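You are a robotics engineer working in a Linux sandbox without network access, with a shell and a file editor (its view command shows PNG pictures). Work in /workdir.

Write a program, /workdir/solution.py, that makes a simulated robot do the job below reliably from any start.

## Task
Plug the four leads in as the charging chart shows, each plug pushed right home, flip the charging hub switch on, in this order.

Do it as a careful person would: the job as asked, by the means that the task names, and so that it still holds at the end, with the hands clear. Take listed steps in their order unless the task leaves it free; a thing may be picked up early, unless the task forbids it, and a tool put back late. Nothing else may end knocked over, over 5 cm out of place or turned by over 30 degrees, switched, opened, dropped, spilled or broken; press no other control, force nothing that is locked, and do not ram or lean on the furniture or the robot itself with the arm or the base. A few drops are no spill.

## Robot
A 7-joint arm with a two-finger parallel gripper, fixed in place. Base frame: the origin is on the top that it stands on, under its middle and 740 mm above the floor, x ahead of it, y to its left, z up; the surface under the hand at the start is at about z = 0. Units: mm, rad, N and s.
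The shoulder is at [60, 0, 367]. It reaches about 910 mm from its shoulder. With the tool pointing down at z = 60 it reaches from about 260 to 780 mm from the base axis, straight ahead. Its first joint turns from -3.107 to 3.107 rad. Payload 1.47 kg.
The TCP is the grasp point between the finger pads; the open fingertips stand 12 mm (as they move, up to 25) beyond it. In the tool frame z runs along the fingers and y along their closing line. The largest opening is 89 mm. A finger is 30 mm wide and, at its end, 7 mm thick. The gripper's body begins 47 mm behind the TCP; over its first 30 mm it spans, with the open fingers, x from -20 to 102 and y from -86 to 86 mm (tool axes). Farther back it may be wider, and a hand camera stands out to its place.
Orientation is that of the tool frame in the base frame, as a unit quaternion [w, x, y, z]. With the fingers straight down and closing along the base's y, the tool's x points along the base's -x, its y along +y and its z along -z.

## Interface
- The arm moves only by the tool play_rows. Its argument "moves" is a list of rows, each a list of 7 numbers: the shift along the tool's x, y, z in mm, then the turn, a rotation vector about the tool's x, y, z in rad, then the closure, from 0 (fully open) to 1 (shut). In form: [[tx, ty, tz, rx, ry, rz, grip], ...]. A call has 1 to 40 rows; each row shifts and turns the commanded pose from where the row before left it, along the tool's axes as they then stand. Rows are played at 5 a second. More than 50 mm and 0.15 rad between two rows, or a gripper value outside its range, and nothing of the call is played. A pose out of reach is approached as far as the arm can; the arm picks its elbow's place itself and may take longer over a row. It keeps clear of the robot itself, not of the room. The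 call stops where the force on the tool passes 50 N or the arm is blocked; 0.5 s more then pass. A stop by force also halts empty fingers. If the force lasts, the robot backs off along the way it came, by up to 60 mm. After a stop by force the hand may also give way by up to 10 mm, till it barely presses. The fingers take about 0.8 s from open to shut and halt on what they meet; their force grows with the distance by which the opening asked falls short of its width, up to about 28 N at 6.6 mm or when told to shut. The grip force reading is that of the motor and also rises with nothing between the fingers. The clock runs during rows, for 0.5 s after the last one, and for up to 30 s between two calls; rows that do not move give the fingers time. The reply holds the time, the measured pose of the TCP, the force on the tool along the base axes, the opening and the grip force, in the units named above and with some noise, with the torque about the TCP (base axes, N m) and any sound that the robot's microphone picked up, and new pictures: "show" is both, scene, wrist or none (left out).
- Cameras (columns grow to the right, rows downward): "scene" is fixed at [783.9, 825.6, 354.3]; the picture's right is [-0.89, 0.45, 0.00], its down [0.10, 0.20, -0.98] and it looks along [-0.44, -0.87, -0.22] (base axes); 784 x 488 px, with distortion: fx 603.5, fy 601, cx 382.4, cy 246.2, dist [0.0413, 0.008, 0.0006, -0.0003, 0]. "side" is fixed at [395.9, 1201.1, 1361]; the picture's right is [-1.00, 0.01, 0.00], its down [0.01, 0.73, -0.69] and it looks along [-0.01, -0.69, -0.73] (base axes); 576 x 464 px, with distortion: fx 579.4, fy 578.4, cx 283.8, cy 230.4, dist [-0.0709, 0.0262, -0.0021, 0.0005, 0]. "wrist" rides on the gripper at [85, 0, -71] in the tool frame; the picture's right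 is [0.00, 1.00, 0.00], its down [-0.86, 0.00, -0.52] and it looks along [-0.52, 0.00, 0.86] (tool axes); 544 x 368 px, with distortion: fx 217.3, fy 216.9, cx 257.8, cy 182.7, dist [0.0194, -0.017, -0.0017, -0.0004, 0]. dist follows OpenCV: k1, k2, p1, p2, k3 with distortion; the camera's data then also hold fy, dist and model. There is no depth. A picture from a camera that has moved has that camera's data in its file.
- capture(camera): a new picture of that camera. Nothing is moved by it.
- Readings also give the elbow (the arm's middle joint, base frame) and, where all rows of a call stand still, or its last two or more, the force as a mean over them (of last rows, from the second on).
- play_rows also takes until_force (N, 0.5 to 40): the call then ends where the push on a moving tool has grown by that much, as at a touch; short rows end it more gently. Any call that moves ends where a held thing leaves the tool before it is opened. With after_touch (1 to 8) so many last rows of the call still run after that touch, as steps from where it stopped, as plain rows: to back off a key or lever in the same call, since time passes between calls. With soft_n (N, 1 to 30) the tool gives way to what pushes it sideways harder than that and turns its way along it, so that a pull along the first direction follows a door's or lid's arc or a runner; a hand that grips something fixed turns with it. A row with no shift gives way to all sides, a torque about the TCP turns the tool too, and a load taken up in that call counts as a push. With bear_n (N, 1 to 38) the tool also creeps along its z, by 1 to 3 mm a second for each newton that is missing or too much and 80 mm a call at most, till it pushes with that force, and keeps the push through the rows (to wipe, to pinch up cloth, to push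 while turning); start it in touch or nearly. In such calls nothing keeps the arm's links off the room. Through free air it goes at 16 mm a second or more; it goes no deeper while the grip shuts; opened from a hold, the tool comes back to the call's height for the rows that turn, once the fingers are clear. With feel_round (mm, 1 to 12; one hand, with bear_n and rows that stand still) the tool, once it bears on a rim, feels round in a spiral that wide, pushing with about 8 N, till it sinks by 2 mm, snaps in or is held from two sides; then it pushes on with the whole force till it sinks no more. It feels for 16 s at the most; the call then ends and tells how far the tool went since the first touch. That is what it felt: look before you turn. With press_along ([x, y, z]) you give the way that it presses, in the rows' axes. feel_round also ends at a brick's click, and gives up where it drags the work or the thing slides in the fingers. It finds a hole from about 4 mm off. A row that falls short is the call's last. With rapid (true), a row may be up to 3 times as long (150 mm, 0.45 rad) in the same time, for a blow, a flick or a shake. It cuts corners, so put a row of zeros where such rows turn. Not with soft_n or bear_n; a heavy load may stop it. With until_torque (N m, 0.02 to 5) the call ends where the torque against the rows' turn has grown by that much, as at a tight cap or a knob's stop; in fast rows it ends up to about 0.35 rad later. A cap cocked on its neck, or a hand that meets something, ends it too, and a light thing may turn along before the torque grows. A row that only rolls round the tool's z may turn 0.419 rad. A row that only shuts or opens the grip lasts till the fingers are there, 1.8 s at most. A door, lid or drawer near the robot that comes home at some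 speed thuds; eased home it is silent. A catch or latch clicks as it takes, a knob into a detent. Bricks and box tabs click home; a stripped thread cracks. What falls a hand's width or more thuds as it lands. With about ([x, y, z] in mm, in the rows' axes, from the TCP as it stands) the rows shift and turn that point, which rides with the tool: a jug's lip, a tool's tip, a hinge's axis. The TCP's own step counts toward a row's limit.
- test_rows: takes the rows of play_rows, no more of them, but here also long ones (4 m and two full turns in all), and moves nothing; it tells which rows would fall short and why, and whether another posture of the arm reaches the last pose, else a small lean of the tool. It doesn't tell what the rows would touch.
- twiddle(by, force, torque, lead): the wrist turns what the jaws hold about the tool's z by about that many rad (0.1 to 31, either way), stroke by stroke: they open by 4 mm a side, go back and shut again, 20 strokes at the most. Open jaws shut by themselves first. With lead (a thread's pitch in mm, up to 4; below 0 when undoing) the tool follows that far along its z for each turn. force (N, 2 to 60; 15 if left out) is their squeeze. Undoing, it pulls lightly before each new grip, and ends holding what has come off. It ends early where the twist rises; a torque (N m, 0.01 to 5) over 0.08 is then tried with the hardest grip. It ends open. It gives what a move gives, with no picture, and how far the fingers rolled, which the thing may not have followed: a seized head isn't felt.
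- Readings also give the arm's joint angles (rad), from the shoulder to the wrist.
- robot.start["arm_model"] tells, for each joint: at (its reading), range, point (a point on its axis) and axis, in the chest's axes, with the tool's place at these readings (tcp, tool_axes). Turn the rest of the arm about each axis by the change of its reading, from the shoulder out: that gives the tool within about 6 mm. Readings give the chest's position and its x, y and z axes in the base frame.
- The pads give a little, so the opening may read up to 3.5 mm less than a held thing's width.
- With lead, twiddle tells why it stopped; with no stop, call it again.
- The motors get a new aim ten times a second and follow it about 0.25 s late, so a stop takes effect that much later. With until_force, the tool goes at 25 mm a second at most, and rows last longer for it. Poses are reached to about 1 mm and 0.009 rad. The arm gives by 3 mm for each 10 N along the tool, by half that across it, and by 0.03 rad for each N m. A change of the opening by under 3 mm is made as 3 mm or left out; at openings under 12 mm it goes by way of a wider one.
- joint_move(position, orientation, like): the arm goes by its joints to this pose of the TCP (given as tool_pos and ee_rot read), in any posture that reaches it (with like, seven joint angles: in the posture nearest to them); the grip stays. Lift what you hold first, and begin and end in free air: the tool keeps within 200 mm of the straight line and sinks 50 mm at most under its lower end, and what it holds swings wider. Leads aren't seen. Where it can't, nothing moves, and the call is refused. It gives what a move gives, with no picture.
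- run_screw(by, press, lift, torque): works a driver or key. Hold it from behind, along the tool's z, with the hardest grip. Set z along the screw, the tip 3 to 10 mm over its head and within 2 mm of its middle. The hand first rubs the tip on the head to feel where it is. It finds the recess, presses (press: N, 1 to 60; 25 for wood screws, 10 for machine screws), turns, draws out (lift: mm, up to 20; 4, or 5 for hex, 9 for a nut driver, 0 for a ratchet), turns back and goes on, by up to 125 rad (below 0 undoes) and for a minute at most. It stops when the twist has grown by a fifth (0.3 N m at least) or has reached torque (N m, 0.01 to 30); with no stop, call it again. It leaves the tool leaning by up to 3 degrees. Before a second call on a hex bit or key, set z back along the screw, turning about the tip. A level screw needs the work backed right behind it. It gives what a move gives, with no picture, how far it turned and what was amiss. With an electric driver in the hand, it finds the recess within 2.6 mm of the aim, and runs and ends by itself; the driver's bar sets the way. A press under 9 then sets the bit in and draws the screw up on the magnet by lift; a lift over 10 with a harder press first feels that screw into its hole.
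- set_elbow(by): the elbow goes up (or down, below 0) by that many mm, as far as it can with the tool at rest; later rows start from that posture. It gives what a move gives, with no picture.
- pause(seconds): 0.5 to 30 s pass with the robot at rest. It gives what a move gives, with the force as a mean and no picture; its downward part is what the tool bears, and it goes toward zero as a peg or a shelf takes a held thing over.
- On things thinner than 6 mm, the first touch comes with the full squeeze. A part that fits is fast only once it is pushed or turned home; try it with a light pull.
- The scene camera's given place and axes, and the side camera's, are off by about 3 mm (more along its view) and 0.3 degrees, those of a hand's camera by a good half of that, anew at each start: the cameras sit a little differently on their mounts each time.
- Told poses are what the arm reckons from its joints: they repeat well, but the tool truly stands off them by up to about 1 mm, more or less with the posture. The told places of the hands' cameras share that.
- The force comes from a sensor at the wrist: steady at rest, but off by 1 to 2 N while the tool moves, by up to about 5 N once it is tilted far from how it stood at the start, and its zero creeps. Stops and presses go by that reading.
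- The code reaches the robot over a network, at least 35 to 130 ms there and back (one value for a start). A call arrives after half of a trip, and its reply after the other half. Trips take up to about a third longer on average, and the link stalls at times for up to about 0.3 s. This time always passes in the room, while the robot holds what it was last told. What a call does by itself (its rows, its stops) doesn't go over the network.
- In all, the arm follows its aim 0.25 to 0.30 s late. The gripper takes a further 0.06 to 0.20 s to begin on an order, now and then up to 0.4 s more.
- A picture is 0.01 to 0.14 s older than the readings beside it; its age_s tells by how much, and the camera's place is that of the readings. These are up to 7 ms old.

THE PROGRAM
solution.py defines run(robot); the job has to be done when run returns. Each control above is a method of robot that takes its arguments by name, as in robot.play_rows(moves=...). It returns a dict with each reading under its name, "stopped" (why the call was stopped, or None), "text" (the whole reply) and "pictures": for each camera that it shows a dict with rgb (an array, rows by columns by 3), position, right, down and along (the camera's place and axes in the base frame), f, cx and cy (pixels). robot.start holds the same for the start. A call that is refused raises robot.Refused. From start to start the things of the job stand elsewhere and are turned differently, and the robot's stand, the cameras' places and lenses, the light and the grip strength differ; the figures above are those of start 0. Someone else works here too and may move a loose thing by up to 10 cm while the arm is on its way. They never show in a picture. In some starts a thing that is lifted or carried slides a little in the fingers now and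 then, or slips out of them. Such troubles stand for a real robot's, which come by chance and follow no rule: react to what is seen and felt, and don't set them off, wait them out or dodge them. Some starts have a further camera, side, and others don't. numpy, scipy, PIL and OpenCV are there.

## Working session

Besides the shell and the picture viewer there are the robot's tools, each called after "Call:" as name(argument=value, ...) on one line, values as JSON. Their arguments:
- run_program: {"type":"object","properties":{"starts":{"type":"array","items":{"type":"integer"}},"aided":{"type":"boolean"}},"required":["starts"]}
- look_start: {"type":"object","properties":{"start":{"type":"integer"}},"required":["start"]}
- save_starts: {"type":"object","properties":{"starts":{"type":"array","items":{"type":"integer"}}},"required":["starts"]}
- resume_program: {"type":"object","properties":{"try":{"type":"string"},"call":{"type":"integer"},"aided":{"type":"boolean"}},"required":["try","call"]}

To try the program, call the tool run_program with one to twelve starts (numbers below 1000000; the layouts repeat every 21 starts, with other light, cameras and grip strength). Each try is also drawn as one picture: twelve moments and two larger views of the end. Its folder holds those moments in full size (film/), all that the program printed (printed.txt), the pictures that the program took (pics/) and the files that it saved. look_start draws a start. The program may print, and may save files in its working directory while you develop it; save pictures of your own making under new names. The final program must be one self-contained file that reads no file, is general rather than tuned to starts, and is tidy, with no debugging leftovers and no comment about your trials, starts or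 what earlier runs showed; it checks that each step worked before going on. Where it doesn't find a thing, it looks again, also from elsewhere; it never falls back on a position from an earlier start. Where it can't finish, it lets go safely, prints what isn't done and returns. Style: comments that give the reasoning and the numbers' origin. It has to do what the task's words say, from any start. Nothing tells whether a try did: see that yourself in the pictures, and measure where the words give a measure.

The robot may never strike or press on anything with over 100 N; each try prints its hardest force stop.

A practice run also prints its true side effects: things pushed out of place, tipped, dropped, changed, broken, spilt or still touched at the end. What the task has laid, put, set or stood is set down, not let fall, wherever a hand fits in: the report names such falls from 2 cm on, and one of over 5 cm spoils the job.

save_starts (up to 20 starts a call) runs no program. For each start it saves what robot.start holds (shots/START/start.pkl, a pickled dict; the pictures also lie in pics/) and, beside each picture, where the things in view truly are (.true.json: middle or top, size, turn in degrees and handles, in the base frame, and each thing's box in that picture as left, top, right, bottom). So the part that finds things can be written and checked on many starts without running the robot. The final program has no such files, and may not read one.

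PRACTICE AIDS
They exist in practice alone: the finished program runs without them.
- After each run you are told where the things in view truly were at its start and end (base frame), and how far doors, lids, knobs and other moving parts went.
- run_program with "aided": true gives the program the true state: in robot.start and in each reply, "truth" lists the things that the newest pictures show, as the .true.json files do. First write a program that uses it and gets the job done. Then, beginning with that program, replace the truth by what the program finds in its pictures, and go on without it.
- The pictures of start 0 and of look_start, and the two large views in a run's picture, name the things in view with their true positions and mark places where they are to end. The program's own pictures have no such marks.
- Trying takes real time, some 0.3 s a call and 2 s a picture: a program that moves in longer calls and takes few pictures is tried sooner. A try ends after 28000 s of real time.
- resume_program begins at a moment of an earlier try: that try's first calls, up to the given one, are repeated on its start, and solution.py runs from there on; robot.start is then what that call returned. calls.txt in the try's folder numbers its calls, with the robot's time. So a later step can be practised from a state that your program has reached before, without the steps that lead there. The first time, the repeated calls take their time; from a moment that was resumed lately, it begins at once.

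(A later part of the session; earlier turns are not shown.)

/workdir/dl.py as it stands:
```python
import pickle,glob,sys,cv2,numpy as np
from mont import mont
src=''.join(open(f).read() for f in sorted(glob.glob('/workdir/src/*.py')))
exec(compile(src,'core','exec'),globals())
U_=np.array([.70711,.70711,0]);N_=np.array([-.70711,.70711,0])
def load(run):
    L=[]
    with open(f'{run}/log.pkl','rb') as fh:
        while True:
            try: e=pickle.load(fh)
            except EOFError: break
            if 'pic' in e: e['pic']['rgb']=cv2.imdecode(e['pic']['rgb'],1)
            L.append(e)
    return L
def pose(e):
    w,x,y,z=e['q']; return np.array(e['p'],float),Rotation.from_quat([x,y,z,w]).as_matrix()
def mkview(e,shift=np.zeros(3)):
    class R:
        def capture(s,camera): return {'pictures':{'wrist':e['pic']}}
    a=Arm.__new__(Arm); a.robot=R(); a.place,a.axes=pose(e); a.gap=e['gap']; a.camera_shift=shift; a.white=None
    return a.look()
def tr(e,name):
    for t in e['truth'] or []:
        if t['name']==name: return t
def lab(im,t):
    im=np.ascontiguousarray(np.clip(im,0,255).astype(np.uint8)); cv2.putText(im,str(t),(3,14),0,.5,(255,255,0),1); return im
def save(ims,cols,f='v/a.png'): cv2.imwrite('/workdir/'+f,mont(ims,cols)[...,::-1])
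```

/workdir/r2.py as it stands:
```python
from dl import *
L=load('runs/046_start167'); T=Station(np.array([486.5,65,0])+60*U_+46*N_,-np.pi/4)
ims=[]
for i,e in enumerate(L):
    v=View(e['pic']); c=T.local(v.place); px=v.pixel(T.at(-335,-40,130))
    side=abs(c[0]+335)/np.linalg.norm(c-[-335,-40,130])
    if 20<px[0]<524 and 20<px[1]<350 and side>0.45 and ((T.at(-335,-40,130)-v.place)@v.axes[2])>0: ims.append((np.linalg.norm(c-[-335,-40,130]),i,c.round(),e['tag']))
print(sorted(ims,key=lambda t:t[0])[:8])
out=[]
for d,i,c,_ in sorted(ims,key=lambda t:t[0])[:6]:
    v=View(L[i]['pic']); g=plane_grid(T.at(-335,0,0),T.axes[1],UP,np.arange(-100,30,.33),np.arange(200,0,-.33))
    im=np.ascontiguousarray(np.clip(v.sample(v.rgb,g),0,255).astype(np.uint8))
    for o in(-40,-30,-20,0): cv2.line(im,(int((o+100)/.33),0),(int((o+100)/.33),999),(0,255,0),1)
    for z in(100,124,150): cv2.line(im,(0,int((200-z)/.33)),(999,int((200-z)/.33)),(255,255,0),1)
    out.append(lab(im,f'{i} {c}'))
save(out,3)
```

View /workdir/v/a.png

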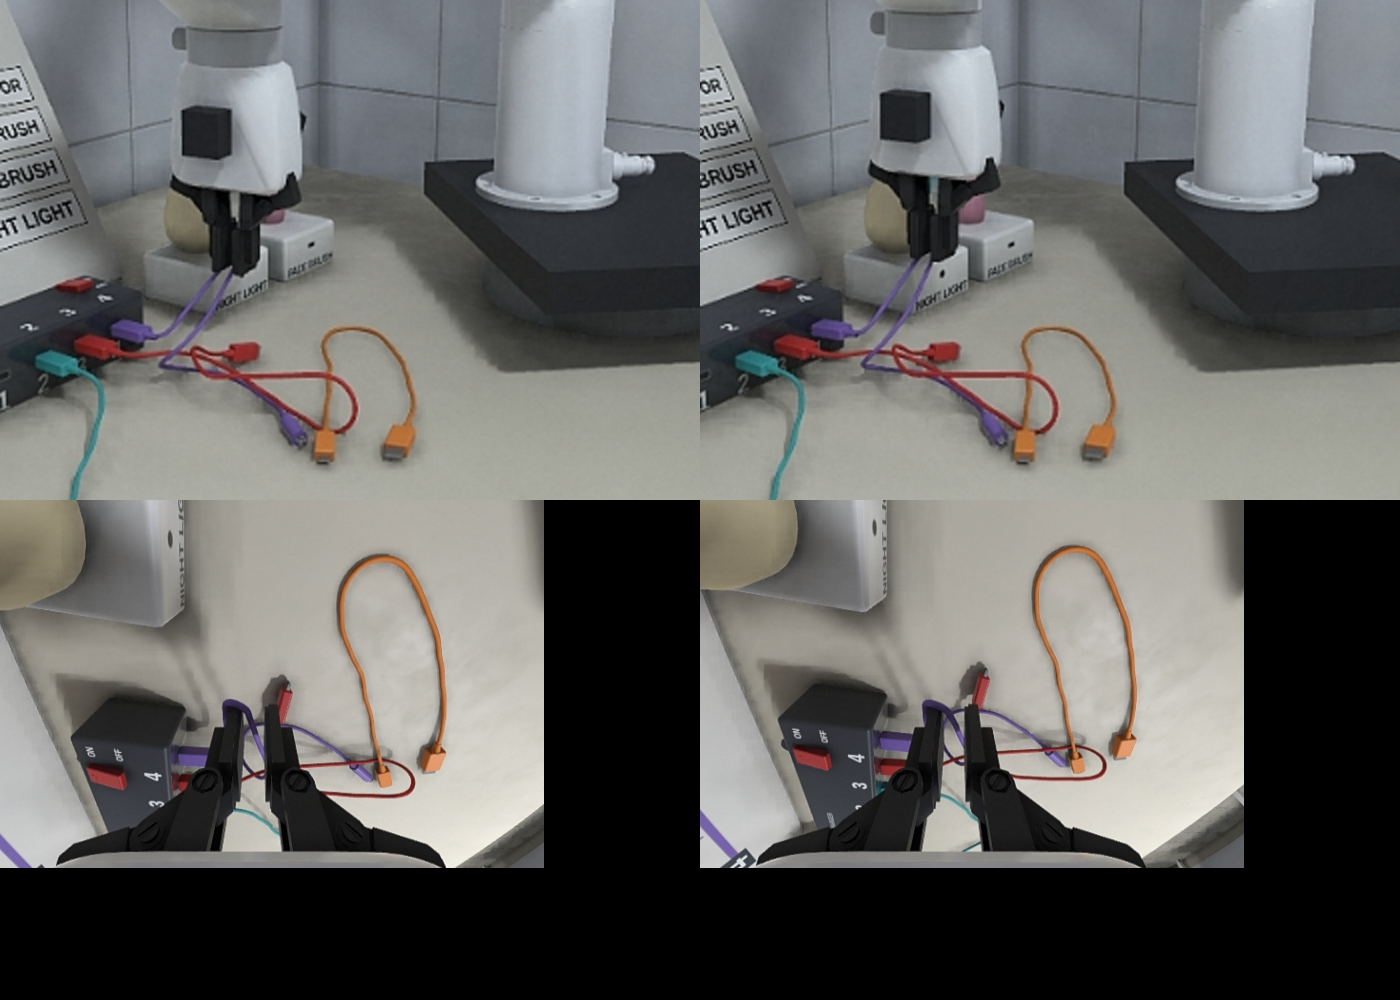

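```bash
cd /workdir; ls -la runs/046_start167/log.pkl runs/046_start188/log.pkl; sed -i 's/046_start167/046_start188/; s/20<px\[1\]<350/5<px[1]<365/; s/side>0.45/side>0.3/' r2.py; python3 r2.py
```

```text
-rw-r--r-- 1 agent agent 23544142 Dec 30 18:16 runs/046_start167/log.pkl
-rw-r--r-- 1 agent agent 52706330 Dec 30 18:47 runs/046_start188/log.pkl
[(np.float64(209.2144343619839), 4, array([-260.,  155.,  134.]), 'docks'), (np.float64(210.68962712841954), 142, array([-224.,  125.,  200.]), 'check'), (np.float64(323.56939760290237), 30, array([-230.,  120.,  391.]), 'survey'), (np.float64(384.9920824521413), 0, array([-162.,  134.,  427.]), 'hub'), (np.float64(542.7809122410835), 182, array([  2., 297., 390.]), 'survey'), (np.float64(543.2929428671558), 28, array([  2., 298., 390.]), 'survey')]
```

View /workdir/v/a.png

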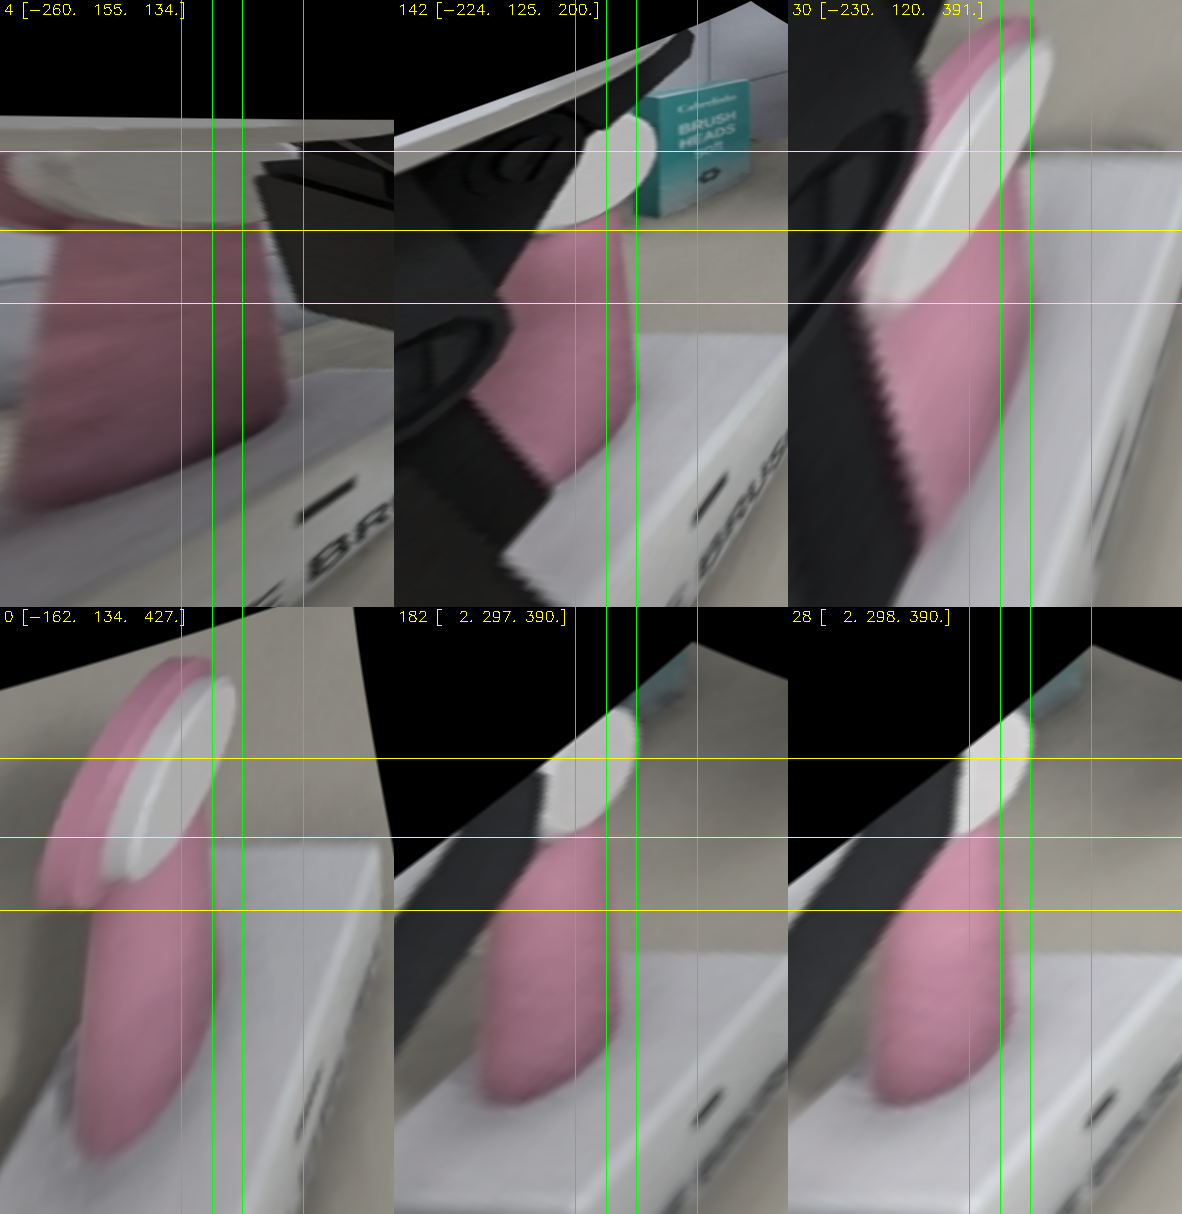

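```bash
cd /workdir; ls; wc -l src/*.py; cat build.sh
```

```text
__pycache__
ask.py
build.sh
c1.py
cg.sh
dev_job.py
dev_rec.py
dev_res.py
dl.py
e40.py
e41.py
e42.py
e43.py
e44.py
ed.py
en.py
k1.py
k2.py
kin.py
lib0.py
lp.pkl
m1.py
m2.py
m3.py
m33.py
m36.py
m4.py
m44.py
m5.py
m6.py
m7.py
mkres.py
mont.py
mv.py
p1.py
p10.py
p11.py
p12.py
p13.py
p2.py
p3.py
p4.py
p5.py
p6.py
p7.py
p8.py
p9.py
pics
pm.py
q1.py
q2.py
q3.py
q4.py
q5.py
q6.py
q7.py
q8.py
r146.py
r2.py
runs
seg.sh
sh.py
sh2.py
sh3.py
shots
showlog.py
solution.py
solution_033.py
solution_036.py
solution_045.py
src
src_012
src_017
src_020
src_021
src_030
src_032
src_033
src_036
src_045
st1.py
st2.py
st3.py
st4.py
st5.py
st6.py
st7.py
st8.py
start0
sum.sh
sv.py
t1.py
t2.py
t3.py
t4.py
t_ask.py
t_fc.py
t_lp.py
t_os.py
unused.py
v
v1.py
x1.py
x10.py
x11.py
x12.py
x13.py
x14.py
x15.py
x16.py
x17.py
x18.py
x19.py
x2.py
x3.py
x4.py
x5.py
x6.py
x7.py
x8.py
x9.py
   127 src/a_head.py
   204 src/b_arm.py
   241 src/c_plugs.py
    85 src/d_room.py
   228 src/e_sight.py
    78 src/f_hand.py
   299 src/g_job.py
   688 src/h_work.py
    14 src/i_run.py
  1964 total
#!/bin/sh
# dev build: sh build.sh dev_job.py ; final: sh build.sh
cd /workdir
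if [ -n "$1" ]; then cat src/*.py dev_rec.py "$@" > solution.py; else cat src/*.py | grep -vE '^ *self\.log\(|#D$' > solution.py; fi
python3 -m py_compile solution.py
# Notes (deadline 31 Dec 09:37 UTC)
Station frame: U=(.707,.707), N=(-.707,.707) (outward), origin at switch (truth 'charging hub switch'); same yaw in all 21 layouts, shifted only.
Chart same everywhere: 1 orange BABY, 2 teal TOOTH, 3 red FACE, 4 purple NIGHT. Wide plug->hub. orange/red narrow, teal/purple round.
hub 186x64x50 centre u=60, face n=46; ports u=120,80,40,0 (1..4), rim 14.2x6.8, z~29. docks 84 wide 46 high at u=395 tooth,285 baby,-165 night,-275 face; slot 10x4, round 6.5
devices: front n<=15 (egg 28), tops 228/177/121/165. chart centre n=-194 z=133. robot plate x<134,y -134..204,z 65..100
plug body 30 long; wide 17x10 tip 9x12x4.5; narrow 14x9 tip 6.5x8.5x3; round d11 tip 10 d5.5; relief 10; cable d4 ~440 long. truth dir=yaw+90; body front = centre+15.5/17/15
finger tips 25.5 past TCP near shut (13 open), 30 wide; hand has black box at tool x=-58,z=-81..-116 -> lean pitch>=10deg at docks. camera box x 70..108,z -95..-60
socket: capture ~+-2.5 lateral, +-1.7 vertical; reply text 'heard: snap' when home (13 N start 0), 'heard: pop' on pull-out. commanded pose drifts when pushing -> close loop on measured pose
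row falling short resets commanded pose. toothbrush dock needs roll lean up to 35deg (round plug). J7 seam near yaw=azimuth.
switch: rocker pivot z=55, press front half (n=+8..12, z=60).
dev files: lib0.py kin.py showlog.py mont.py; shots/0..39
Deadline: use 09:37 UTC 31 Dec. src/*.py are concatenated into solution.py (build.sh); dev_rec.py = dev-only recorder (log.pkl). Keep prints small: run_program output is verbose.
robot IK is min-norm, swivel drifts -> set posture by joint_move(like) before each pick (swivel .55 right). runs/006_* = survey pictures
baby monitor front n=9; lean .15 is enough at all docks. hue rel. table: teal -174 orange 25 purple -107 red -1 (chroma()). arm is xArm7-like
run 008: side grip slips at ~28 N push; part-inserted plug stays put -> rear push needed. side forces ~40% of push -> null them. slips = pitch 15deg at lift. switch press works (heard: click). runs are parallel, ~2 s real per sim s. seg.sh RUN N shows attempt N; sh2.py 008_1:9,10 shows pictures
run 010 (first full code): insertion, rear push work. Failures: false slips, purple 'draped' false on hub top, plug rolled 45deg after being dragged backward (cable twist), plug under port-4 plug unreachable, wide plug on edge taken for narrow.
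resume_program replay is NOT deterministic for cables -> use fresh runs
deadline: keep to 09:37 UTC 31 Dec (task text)
```

```bash
cd /workdir; cat src/h_work.py
```

```text
# ---------------------------------------------------------------- the job

ATTEMPTS = 60           # for all plugs together; each needs one, and one more for each time that it is laid out
LEAD_REACH = 370.0      # a plug can lie this far from its lead's other socket: 440 of cable, less the bends
PULL_LIMIT = 4.5        # a carry stops at this pull; a plug may come out of its socket from 5 N on
FLAT = 0.6              # a plug that lies flat is gripped to within this of its width; a turn of 5 degrees adds as much
EMPTY = 0.8             # shut on nothing the fingers read 0.4 at most; on a cable, which they squash, 1.2 or more
GRIP_PUSH = 19.0        # pushed harder than about 27 N, a plug slides in the fingers
FAR_PUSH = 13.0         # at full stretch it may slide from 17 N on, and the arm then lunges and tilts it
FULL_PUSH = 41.0        # plugs need up to 35 N and some for friction; the robot stops by itself at 50
SAG = 0.7               # a held plug hangs about this much lower than reckoned
DRIFT = 0.6             # as it pushes, the stretched arm drifts this far down and toward the row's end
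ROLLS = (0.0, 0.25, 0.45, 0.6, 0.75)    # of the hand about a plug's axis, where it cannot reach upright


class Job(Worker):

    # ---- taking and laying down

    def can_take(self, grasp):
        return (self.clearance([grasp.raised(0), grasp.raised(HOVER / 2)], grasp.opening) > 2
                and self.clearance([grasp.raised(HOVER)], grasp.opening) > 8
                and self.arm.kinematics.posture(*grasp.raised(HOVER)) is not None)

    def lower_fingers(self, grasp, stand_off):
        """Lowers the open fingers till they feel the table; they may end that much above it."""
        arm = self.arm
        arm.opening = grasp.opening
        arm.move([grasp.raised(HOVER), grasp.raised(45)])
        arm.move([grasp.raised(18)], until_force=3)
        self.settle(grasp.raised(16))
        arm.touch_down(21)
        felt = arm.place[2] - grasp.place[2] + grasp.table + 0.7        # the arm gives by that much at the touch
        self.log("touch", (arm.place - grasp.place) @ frame(grasp.yaw), arm.force, arm.stopped)
        if abs(felt - self.table) < 2:
            self.touches.append(felt)
        elif felt - self.table > stand_off:
            arm.move([grasp.raised(HOVER)])
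            raise Trouble("a finger landed on something")
        arm.shift(0.7 * UP)

    def shut_flat(self, grasp, high):
        """Shuts the fingers that much above the table and presses the plug down flat. Gives the tool's pose."""
        arm = self.arm
        place, axes = arm.place, arm.axes
        floor = place[2]
        if high:
            arm.shift(high * UP)
        arm.grip(0.0)
        self.log("gap", arm.gap, high)
        # The pads hold a plug as it lay, even by its corners, until it slides between them: at about 27 N.
        for force in (24, 34) if high and arm.gap > grasp.width - 2 else ():
            arm.shift(-(arm.place[2] - floor + 18) * UP, step=0.7, until_force=force)
            arm.shift(6 * UP)
            arm.touch_down(9)
            self.log("pressed", arm.gap, force, arm.place[2] - floor)
            place = np.r_[place[:2], arm.place[2] + 0.5]
            if arm.place[2] < floor + 1.5:
                break
        return place, axes

    def grip_sides(self, grasp, high):
        """Gets a plug flat between the pads and gives the tool's pose; None, with open fingers, if it won't lie so."""
        arm = self.arm
        self.lower_fingers(grasp, 2.5)
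        low, pose = (arm.place, arm.aim_axes), self.shut_flat(grasp, high)
        for _ in range(3):
            over = arm.gap - grasp.width
            if over < FLAT:
                break
            arm.grip(grasp.opening)
            arm.move([low], step=2, until_force=4)
            # Held by its corners: each mm too much is about 2.5 that one edge stands up; 2 more are left to press.
            pose = self.shut_flat(grasp, min(2.5 * over + 2, 7.0))
        if abs(arm.gap - grasp.width) < FLAT:
            return pose
        arm.move([low], step=2, until_force=2.5)
        self.let_go(grasp.opening + 2)
        return None

    def let_go(self, opening):
        self.arm.grip(opening)
        self.arm.shift(-22 * self.arm.axes[:, 2])
        self.rise(45)

    def lower_and_let_go(self, rise=0.7):
        self.arm.touch_down(self.arm.place[2] - self.table)
        self.arm.shift(rise * UP)
        self.let_go(self.arm.gap + 9)

    def lift(self, grasp, plug, view):
        """Lifts what is held; from under a lead it is first drawn out backward."""
        front = np.linalg.norm(plug.place[:2] - grasp.point[:2]) + plug.shape.tip
        ahead = plane_grid(np.r_[plug.at(plug.shape.tip)[:2], self.table + 8], -heading(plug.yaw),
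                           heading(plug.yaw + np.pi / 2), np.arange(-2, min(max(front - 10, 16), 36)), np.arange(-13, 14))
        away = (grasp.place + 6 * UP - (min(front, 45) + 12) * heading(plug.yaw), grasp.axes)
        if (view.sample(view.leads, ahead) * plug.beside(view, ahead)).sum() > 20 and self.clearance([away]) > 3:
            self.log("draw out")
            self.arm.move([away], until_force=PULL_LIMIT)
        return self.arm.shift((grasp.place[2] + CARRY - 5 - self.arm.aim[2]) * UP, until_force=PULL_LIMIT)

    def anchor(self, socket):
        """The socket that holds the other end of this socket's lead; None while that end is loose."""
        return next((s for s in self.station.sockets if s.colour == socket.colour and s.filled and s is not socket), None)

    def open_places(self, socket, plug, pivot, by_cable, least, overview):
        """Shifts and spins of the hand, best first, that bring a plug to free table with its cable straight behind it.

        Pushed back into its own cable a plug ends up tilted, so it is drawn away from a pivot on that cable.
        By the cable, the fingers hold the pivot itself and the plug is dragged along behind."""
        station, anchor = self.station, self.anchor(socket)
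        clutter = overview.leads - 0.6 * overview.layers[plug.colour] + 0.15 * (1 - overview.free)
        options = []
        for reach, way in itertools.product(least + np.array([0, 25, 50, 85, 130, 190, 260]), np.arange(16) * np.pi / 8):
            shift = reach * heading(way)
            line = (plug.middle - pivot.point + (-shift if by_cable else shift)) * [1, 1, 0]
            yaw = pivot.yaw + wrap(yaw_of(line) - pivot.yaw)
            if by_cable:
                middle, spin = pivot.point + shift + pivot.run * unit(line), yaw - pivot.yaw
                slack, taut = 2 * (pivot.run + least - np.linalg.norm(line)), (pivot.point + shift, pivot.run)
            else:
                middle, spin = plug.middle + shift, yaw - plug.yaw
                slack, taut = pivot.run + 10 - np.linalg.norm(line), (middle, 0)
            around = level_grid(np.r_[middle[:2], self.table + 2], yaw, np.arange(-36, 29, 2), np.arange(-26, 27, 2))
            (left, out, _), radius = station.local(middle), np.linalg.norm(middle[:2])
            limits = [80 - out, out - 320, 330 - radius, radius - 700]
            if anchor:      # on its own socket's side of the anchor, the cable need not cross itself again
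                start, end = station.local(anchor.place)[0], station.local(socket.place)[0]
                limits += [np.linalg.norm(taut[0] - anchor.place) + taut[1] - LEAD_REACH,
                           0.1 * (30 - np.sign(end - start) * (left - start))]
            cost = (4 * overview.sample(clutter, around).sum() + 5 * np.maximum(limits, 0).sum()
                    + 2 * max(slack, 0) + 0.2 * reach + 12 * abs(spin) + 100 * by_cable * max(abs(spin) - 1.2, 0)
                    + 150 * max(0.0, 1.0 - abs(wrap(yaw - yaw_of(middle) - 1.6))))  # the last joint's range ends there
            most = 1.6 if by_cable else 2.8
            next_grasp = Grasp(middle - 6 * heading(yaw), yaw, plug.shape.width, 3.0, self.table)
            options.append((cost, shift, np.clip(spin, -most, most), next_grasp))
        return [option[1:] for option in sorted(options, key=lambda option: option[0])]

    def lay_down(self, socket, plug, pivot, by_cable, least, overview, roll=0.0):
        """Carries what is held to a place where the plug can be taken well, rolls it if asked, and lets go."""
        arm = self.arm
        tips = arm.aim + (finger_reach(arm.gap) - 8) * arm.aim_axes[:, 2]
        for shift, spin, next_grasp in self.open_places(socket, plug, pivot, by_cable, least, overview)[:50]:
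            rolled = turn(spin * UP) @ turn(roll * heading(plug.yaw))
            over = tips + shift + rolled @ (arm.aim - tips)
            down = over - (tips[2] - self.table - 8 - 14 * abs(roll)) * UP
            # Coming down on a slope takes up the cable that was lifted, which would else arch behind the plug.
            slope = (0 if by_cable else 30) * heading(plug.yaw + spin)
            poses = [(place, rolled @ arm.aim_axes) for place in (over - slope, down + 12 * UP, down)]
            if (self.clearance(along_path((arm.aim, arm.aim_axes), poses)[1:]) > 2 and self.can_take(next_grasp)
                    and arm.reaches(poses)):
                self.log("lay down", self.station.axes @ shift, spin, roll, pivot.run)
                arm.move(poses[:2], until_force=PULL_LIMIT)
                break
        else:   #D
            self.log("no place", arm.joints, arm.why[:300])
        self.lower_and_let_go(0.7 + 4 * abs(roll))
        socket.balks = 0

    def take_anyhow(self, socket, plug, spots):
        """Shuts the fingers on the best of these (spot, cost) that they fit at; gives the grasp and its spot."""
        tilts = ((0, 0), (0.2, 0), (-0.2, 0), (0.4, 0), (-0.4, 0), (0, 0.2), (0, -0.2))
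        options, barred = [], []
        for (spot, cost), spare, flip, (lean, roll) in itertools.product(spots, (5, 3), (0, np.pi), tilts):
            if roll and (spot.run or spare > 3):        # rolled fingers don't get low enough for a cable
                continue
            low_corner = -25 * lean * heading(spot.yaw + flip)      # leaning fingers pinch with that corner only
            width = CABLE if spot.run else plug.width
            grasp = Grasp(spot.point - low_corner, spot.yaw + flip, width, spare, self.table, lean, roll)
            cost += grasp.litter(spot.view, plug) + flip + 5 - spare + 15 * abs(lean) + 30 * abs(roll)
            cost += 15 * sum(np.linalg.norm(grasp.point - tried) < 12 for tried in socket.tried)
            options.append((cost, grasp, spot))
        for cost, grasp, spot in sorted(options, key=lambda option: option[0]):
            if len(barred) > 4 or any(grasp.is_like(other) for other in barred) or not self.can_take(grasp):
                continue
            self.log("lay out", cost, round(grasp.width), np.linalg.norm(grasp.point - plug.place))
            socket.tried.append(grasp.point)
            self.arm.opening = grasp.opening
            try:
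                self.travel(*grasp.raised(HOVER))
            except Trouble:
                barred.append(grasp)
                continue
            self.lower_fingers(grasp, 7.0)
            self.arm.grip(0.0)
            self.log("gap", self.arm.gap)
            if self.holding():
                return grasp, spot
            self.let_go(grasp.opening)
            raise Trouble("the fingers caught nothing")
        raise Trouble("the hand does not fit at the plug")

    def draw_from_under(self, socket, plug, under, views):
        """Takes the cable beyond the lead that it runs under, and pulls till the plug has come through."""
        cable = follow_cable([under.view, *views], plug, self.table, under.run + 130)
        _, spot = self.take_anyhow(socket, plug, [(spot, 0.2 * spot.run) for spot in cable if spot.run > under.run + 20])
        self.arm.shift((CARRY - 5) * UP, until_force=PULL_LIMIT)
        # The plug trails from the crossing, and the lead on top of it is dragged along for a while.
        self.lay_down(socket, plug.moved(under.point - plug.middle), spot, True, 70.0, views[-1])

    def bend_anew(self, anchor):
        """Lifts a plug that is held on edge over its lead's seated end, till the cable is just taut, and brings it back.

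        A cable keeps a bend and lies with it flat. The new bend is in the plug's flat, so the plug lies flat too."""
        arm, station = self.arm, self.station
        start, foot = (arm.aim, arm.aim_axes), anchor.place - (BODY + 15) * station.inward
        ways = [unit(UP + 0.27 * heading(station.yaw + np.pi + aside)) for aside in (0, -0.7, 0.7, -1.3, 1.3)]
        for way, spin in itertools.product(sorted(ways, key=lambda way: way @ (foot - arm.aim)), (0, 0.7, -0.7)):
            poses = [(foot + length * way, turn(spin * UP) @ start[1]) for length in (280, 480)]
            if self.clearance(along_path(start, poses)) > 5 and arm.reaches(poses):
                if arm.move(poses[:1], until_force=PULL_LIMIT):
                    arm.move(poses[1:], until_force=3)
                    self.log("CAGE", arm.force, np.linalg.norm(arm.place - foot))
                    arm.move(poses[:1], until_force=PULL_LIMIT)
                arm.move([start], until_force=PULL_LIMIT)
                return

    def lay_out(self, socket, plug, view, overview):
        """Takes a plug that lies badly wherever the fingers fit, by its body or its cable, and lays it in the open."""
        cable = follow_cable([view, overview], plug, self.table, 260)
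        spots = [(Spot(plug.at(-back), plug.yaw, 0, view), 0.3 * abs(back - HOLD_AT)) for back in (HOLD_AT, 4, 12, 27)]
        spots += [(spot, 6 + 0.15 * spot.run + 40 * bool(plug.roll)) for spot in cable[1:]]
        if socket.balks > 1:    # buried or misread: dragged by any free part of its cable, it comes out of the heap
            spots += [(spot, 10 + 0.1 * spot.run) for spot in open_stretches(view, plug, self.table)]
        grasp, spot = self.take_anyhow(socket, plug, spots)
        start, gap, roll = self.arm.aim, self.arm.gap, 0.0
        rolled = not spot.run and not plug.shape.round and 8 < gap and abs(gap - plug.shape.width) > FLAT
        if rolled:
            # On edge or cornerwise: a straightened cable rights it. If not, it is rolled over, each way in turn.
            roll = (0.0, 0.7, -0.7)[socket.tumbles % 3]
            socket.tumbles += 1
        self.lift(grasp, plug, view)
        if rolled and socket.tumbles > 3 and not roll and gap < plug.shape.width and self.anchor(socket):
            self.bend_anew(self.anchor(socket))
        moved = (self.arm.aim - start) * [1, 1, 0]
        by_cable = spot.run > 80        # a shorter end of cable carries its plug stiffly
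        run = spot.run + (190 if rolled else 100)
        if by_cable:
            pivot = spot._replace(point=spot.point + moved)
        else:
            last = min(cable or [Spot(plug.middle, plug.yaw, 0, view)], key=lambda spot: abs(spot.run - run))
            lost = max(spot.run + 70 - last.run, 0)     # out of sight, the cable is taken to go straight on
< truncated lines 245-409 >
...the body
        arm.sounds = ""
        arm.shift(22 * station.inward, step=2, until_force=3)
        arm.move([(arm.place - station.inward, axes)])
        arm.grip(0.0)       # fingers that are not shut hard get prised open by the shoulders
        self.log("on the relief", arm.gap, station.local(arm.place)[1])
        if arm.gap > 9.5:
            raise Trouble("the fingers did not get behind the plug")
        self.push(FULL_PUSH, 0.0, lambda push: arm.gap > 9.5 or station.local(arm.place)[1] < BODY + FINGER_HALF - 6)

    def check_hold(self, held):
        """Makes sure that the plug sits in the fingers as it did; gives the picture."""
        arm = self.arm
        for again in range(3):
            if again:       # what lies behind the plug may have misled the last picture
                step = 8 * UP - 30 * self.station.inward
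                is_clear = self.clearance([(arm.aim + step, arm.aim_axes)]) > 4
                arm.shift(step if is_clear else 10 * UP, until_force=PULL_LIMIT)
            view = self.look()
            slide = held.slide(view)
            self.log("slide", slide, arm.gap)
            # A plug that sits well shows its ends within 4 pixels of these offsets, whatever the light.
            if np.abs(slide - [-0.7, -1.3]).max() < 5 and arm.gap > held.shape.width - 3:
                return view
        raise Trouble("the plug has slipped")

    def pick_up(self, socket, plug, view):
        """Takes a plug for plugging in; None if it does not lie well for that."""
        arm = self.arm
        grasps = [Grasp(plug.at(-HOLD_AT), plug.yaw, plug.shape.width, spare, self.table) for spare in (5.0, 3.0)]
        litter = [grasp.litter(view, plug) for grasp in grasps]
        self.log("litter", np.array(litter))
        grasp = grasps[1] if litter[0] > litter[1] + 3 else grasps[0]
        bearable = 25 if socket.tumbles else 10     # a plug that lies cornerwise shows beyond its outline
        if min(litter) > bearable or plug.misfit > 0.3 or plug.roll or not self.can_take(grasp):
            return None
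        arm.opening = grasp.opening
        try:
            self.travel(*grasp.raised(HOVER), may_flip=socket.is_near)
        except Trouble:
            return None
        again = plug.fitted([self.look()])
        self.log("hover", again)
        if again.misfit > 0.4 or np.linalg.norm(again.middle - plug.middle) > 12:
            raise Trouble("the plug has been moved")
        # The slanting view shifts a raised plug along its length, so that comes from the view from above.
        rise = (again.place - plug.place) @ heading(plug.yaw)
        if rise > 4:
            return None
        high = bool(plug.dip) * (plug.at(-HOLD_AT)[2] - self.table - plug.shape.height / 2 + 1)
        plug = again.moved(-rise * heading(plug.yaw)).resting(self.table, 0.0)
        for lean in (LEAN, LEAST_LEAN):
            grasp = Grasp(plug.at(-HOLD_AT), plug.yaw, plug.shape.width, grasp.spare, self.table, lean)
            with contextlib.suppress(Trouble):      # the lean is fixed by the grasp, so the way is planned before it
                self.route(socket, Held(plug, grasp.place, grasp.axes), grasp.raised(CARRY - 5))
                break
        else:
            return None
        pose = self.grip_sides(grasp, high)
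        if pose is None:
            return None
        self.lift(grasp, plug, view)
        return Held(plug, *pose)

    def plug_in(self, socket, plug, overview):
        arm = self.arm
        plug, view = self.examine(socket, plug)
        # While the lead's other end is loose, that end comes through by itself from under what lies farther off.
        under = socket.drawn < 3 and self.underpass(plug, view, overview, 330 if self.anchor(socket) else 130)
        if under:
            self.log("under", under.run, self.station.local(under.point))
            socket.drawn += 1
            return self.draw_from_under(socket, plug, under, [view, overview])
        held = None if socket.balks % 3 == 2 else self.pick_up(socket, plug, view)     # twice in vain: lay it elsewhere
        if held is None:
            socket.failures += 1
            return self.lay_out(socket, plug, view, overview)
        self.held = held    #D
        try:
            self.check_hold(held)
            lifted, socket.posture = (arm.aim, arm.aim_axes), arm.joints
            poses, roll, out = self.route(socket, held, lifted)
            if not arm.move(poses, until_force=PULL_LIMIT):
                self.log(arm.stopped, arm.force)
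                raise Trouble("the lead is caught")
            view = self.check_hold(held)
            # Seen between the fingers the socket's side offset is exact; its height is better known from the table.
            seen = spot_socket(view, self.station, socket, 4.5)
            aside = 0.0 if seen is None else np.clip((seen - socket.place) @ self.station.left, -2.5, 2.5)
            self.log("seen", None if seen is None else self.station.axes @ (seen - socket.place))
            socket.place = socket.place + aside * self.station.left
            place, axes = self.enter(socket, held, roll, out)
        except Trouble:
            self.put_back(socket, held, overview)
            raise
        socket.filled, socket.latched, socket.pushes = True, False, 0
        socket.way = [lifted, *poses[:-1], (place + 28 * UP, axes), (place, axes)]
        self.finish(socket, arm.heard("snap"))
        if not socket.home:
            self.finish(socket)
        if not socket.home and socket.jams < 4:
            self.take_out(socket, held, overview)

    def finish(self, socket, snapped=False):
        """Pushes a plug that sticks in its socket right home, unless it has snapped in already, and leaves it."""
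        try:
            if not snapped:
                socket.pushes += 1
                self.push_from_behind(socket)
            if socket.latched and not self.arm.heard("snap"):
                # It only looked short: the row's ends may stand 3 nearer than they were seen from afar.
                socket.place = socket.place - 1.5 * self.station.inward
            socket.home = socket.latched = socket.latched or self.arm.heard("snap")
            self.log("finish", socket.name, socket.home)
        finally:
            self.let_go(socket.shape.width + 9)
            self.arm.sounds = ""

    def take_again(self, socket, spare):
        """Shuts the fingers on a plug in its socket. They come the way that it came, which the arm is known to manage."""
        arm = self.arm
        self.travel(*socket.way[0], joints=socket.posture)
        arm.grip(socket.shape.width + 2 * spare)
        if arm.move(socket.way[1:], until_force=PULL_LIMIT):
            arm.grip(0.0)
            if abs(arm.gap - socket.shape.width) < 3:
                return
        self.let_go(socket.shape.width + 2 * spare)
        raise Trouble("the fingers did not get round the plug")

    def square_up(self, socket):
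        """Straightens a plug that sits askew between the pads, and presses it against its seat once more."""
        socket.squarings += 1
        self.take_again(socket, 10.0)
        self.push(12.0, 0.0, lambda push: False)
        self.let_go(socket.shape.width + 9)

    def take_out(self, socket, held, overview):
        """Draws a plug that has jammed short of home out again, and lays it down to be taken afresh."""
        arm = self.arm
        socket.jams += 1
        self.take_again(socket, 4.5)
        rest, stretch = arm.force, 12 if socket.is_near else 40     # what the arm gives under a pull of 25 N
        arm.shift(-(socket.shape.tip + stretch) * self.station.inward, step=2)
        self.log("taken out", arm.gap, arm.sounds, arm.force, arm.stopped)
        # If the pull lasts or the plug slides out of the fingers, it has latched unheard.
        socket.filled = socket.latched = (arm.force - rest) @ self.station.inward > 8 or arm.gap < socket.shape.width - 3
        if socket.filled:
            arm.move([(arm.place, arm.aim_axes)], step=8)
            return self.let_go(socket.shape.width + 9)
        self.put_back(socket, held, overview)

    # ---- the whole job

    def check(self, sockets):
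        """Looks down on plugs that should be in, and notes those that are out or not right home."""
        for group in ([s for s in sockets if s in self.station.ports],
                      [s for s in sockets if self.station.local(s.place)[0] > HUB_HALF],
                      [s for s in sockets if self.station.local(s.place)[0] < -HUB_HALF]):
            if not group:
                continue
            left = self.station.local(np.mean([s.place for s in group], 0))[0]
            views = (self.look_at_row(left - back * np.sign(left), out, up, 0.0)
                     for back, out, up in ((0, 125, 200), (60, 130, 220), (120, 140, 260)))
            outs = {}
            for view in filter(None, views):
                outs.update({socket: self.stands_out(socket, view) for socket in group})
                group = [socket for socket in group if outs[socket] is None or outs[socket] > 3.5]
                if not group:
                    break
            for socket, out in outs.items():
                if socket in group:
                    socket.filled, socket.home = out is not None, False

    def next_plug(self, last):
        """Goes lead by lead, those next to the row first, since later cables pass over them.

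        The hub's end goes first: that is the shorter way, and it doesn't take a cable across itself."""
        sockets = self.station.sockets
        begun = [s for s in sockets if not s.filled and s.failures < 5 and last and s.colour == last.colour]
        found = self.survey(lambda sure: bool(begun) and sure.issuperset(begun))
        if not found:
            raise Trouble("no loose plug is in sight")

        def cost(socket):
            plug, view = found[socket]
            litter = Grasp(plug.at(-HOLD_AT), plug.yaw, plug.shape.width, 3.0, self.table).litter(view, plug)
            row = plane_grid(self.station.at(0, -8, HUB_TOP), self.station.left, self.station.inward,
                             np.arange(-380, 380, 2.0), np.arange(0, 8, 2.0))
            draped = (view.sample(view.layers[socket.colour], row) > 0.8).sum() > 3
            lead = [found[s][0] for s in found if s.colour == socket.colour]
            ahead = [self.station.axes @ (other.middle - socket.place) for other in lead if other is not plug]
            buries = any(abs(left) < 45 and out < 130 for left, out, _ in ahead)    # its cable would cover the other plug
            return (0.5 * min(litter, 100) + 100 * plug.misfit + 30 * max(socket.failures - 4, 0) - 100 * draped
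                    - 200 * (socket in begun) - 30 * (socket in self.station.ports) + 60 * buries
                    + 0.6 * np.mean([self.station.local(other.middle)[1] for other in lead]))

        socket = min(found, key=cost)
        self.log("next", socket.name, {s.name[-7:]: round(cost(s)) for s in found})
        return socket, *found[socket]

    def holding(self):
        return self.arm.opening == 0 and self.arm.gap > EMPTY

    def plug_all(self):
        """True once all eight plugs have snapped home and are seen to be so."""
        sockets, last = self.station.sockets, None
        self.arm.grip(WIDE.width + 10)
        for _ in range(ATTEMPTS):
            socket = None
            try:
                if self.arm.heard("pop") or all(s.home for s in sockets):
                    self.arm.sounds = ""
                    self.check([s for s in sockets if s.filled])
                short = [s for s in sockets if s.filled and not s.home and s.pushes < 6]
                askew = [s for s in sockets if s.home and s.askew and s.squarings < 2]
                if short:
                    self.check(short[:1])
                    if short[0].filled:
                        self.finish(short[0])
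                elif not all(s.filled for s in sockets):
                    socket, plug, overview = self.next_plug(last)
                    last = socket
                    self.plug_in(socket, plug, overview)
                elif askew:
                    self.square_up(askew[0])
                else:
                    break
            except (*MISHAPS, self.arm.robot.Refused):
                self.log("TROUBLE", __import__("traceback").format_exc())
                if socket:
                    socket.failures += 1
                    socket.balks += 1
                if self.holding():
                    self.lower_and_let_go()
        return all(s.home for s in sockets)

    def rocker_shown(self):
        """How many pixels of the red rocker the camera sees."""
        view = self.look()
        tint = chroma(cv2.GaussianBlur(view.rgb, (0, 0), 0.7), self.white)
        red = (np.abs(np.angle(tint)) < 0.25) & (np.abs(tint) > 0.45)
        corners = np.array(list(itertools.product((-14, 14), (-18, 18), (-8, 4)))) + SWITCH_AT
        shown = inside(view.pixel(corners @ self.station.axes + self.station.origin), np.argwhere(red)[:, ::-1]) > 0
        self.log("rocker", shown.sum())
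        return shown.sum()

    def switch_on(self):
        """Presses the rocker's raised near end down with the edge of the shut fingers; True once it stays down."""
        arm = self.arm
        arm.grip(0.0)
        axes = tool_frame(self.station.yaw, 0.4)
        place = self.station.at(*SWITCH_AT + [0, 9, 1 + self.table]) - axes @ [FINGER_HALF, 0, finger_reach(0)]
        clear = place + 60 * UP - 40 * self.station.inward, axes
        self.travel(*clear)
        off = self.rocker_shown()
        for out in (0, 2, -1.5, 3.5):       # pressing this end again can never switch it off
            arm.move([(place + 15 * UP, axes)])
            self.settle((place + 5 * UP - out * self.station.inward, axes))
            arm.sounds, rest = "", arm.force[2]
            arm.shift(-10 * UP, step=0.5, until_force=1.5)
            touch = arm.place[2]
            for _ in range(24):
                push, sunk = arm.force[2] - rest, touch - arm.place[2]
                self.log("switch", self.station.axes @ (arm.place - place), arm.force, arm.sounds)
                # Its end sinks by 3 and clicks on the way; it may need 35 N. At its stop the push grows again.
                if push > 40 or (push > 8 and sunk > 1.5 and arm.heard("click")):
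                    break
                arm.shift(-1.2 * UP)
            arm.move([(place + 15 * UP, axes), clear])
            if self.rocker_shown() > 1.15 * off:   # tipped toward the camera, it shows 30 % more
                return True
        return False

    def withdraw(self):
        """Sets down what is held and takes the hand clear of everything."""
        if self.holding():
            self.lower_and_let_go()
        if self.arm.place[2] < 200:
            self.rise(200 - self.arm.place[2])
```

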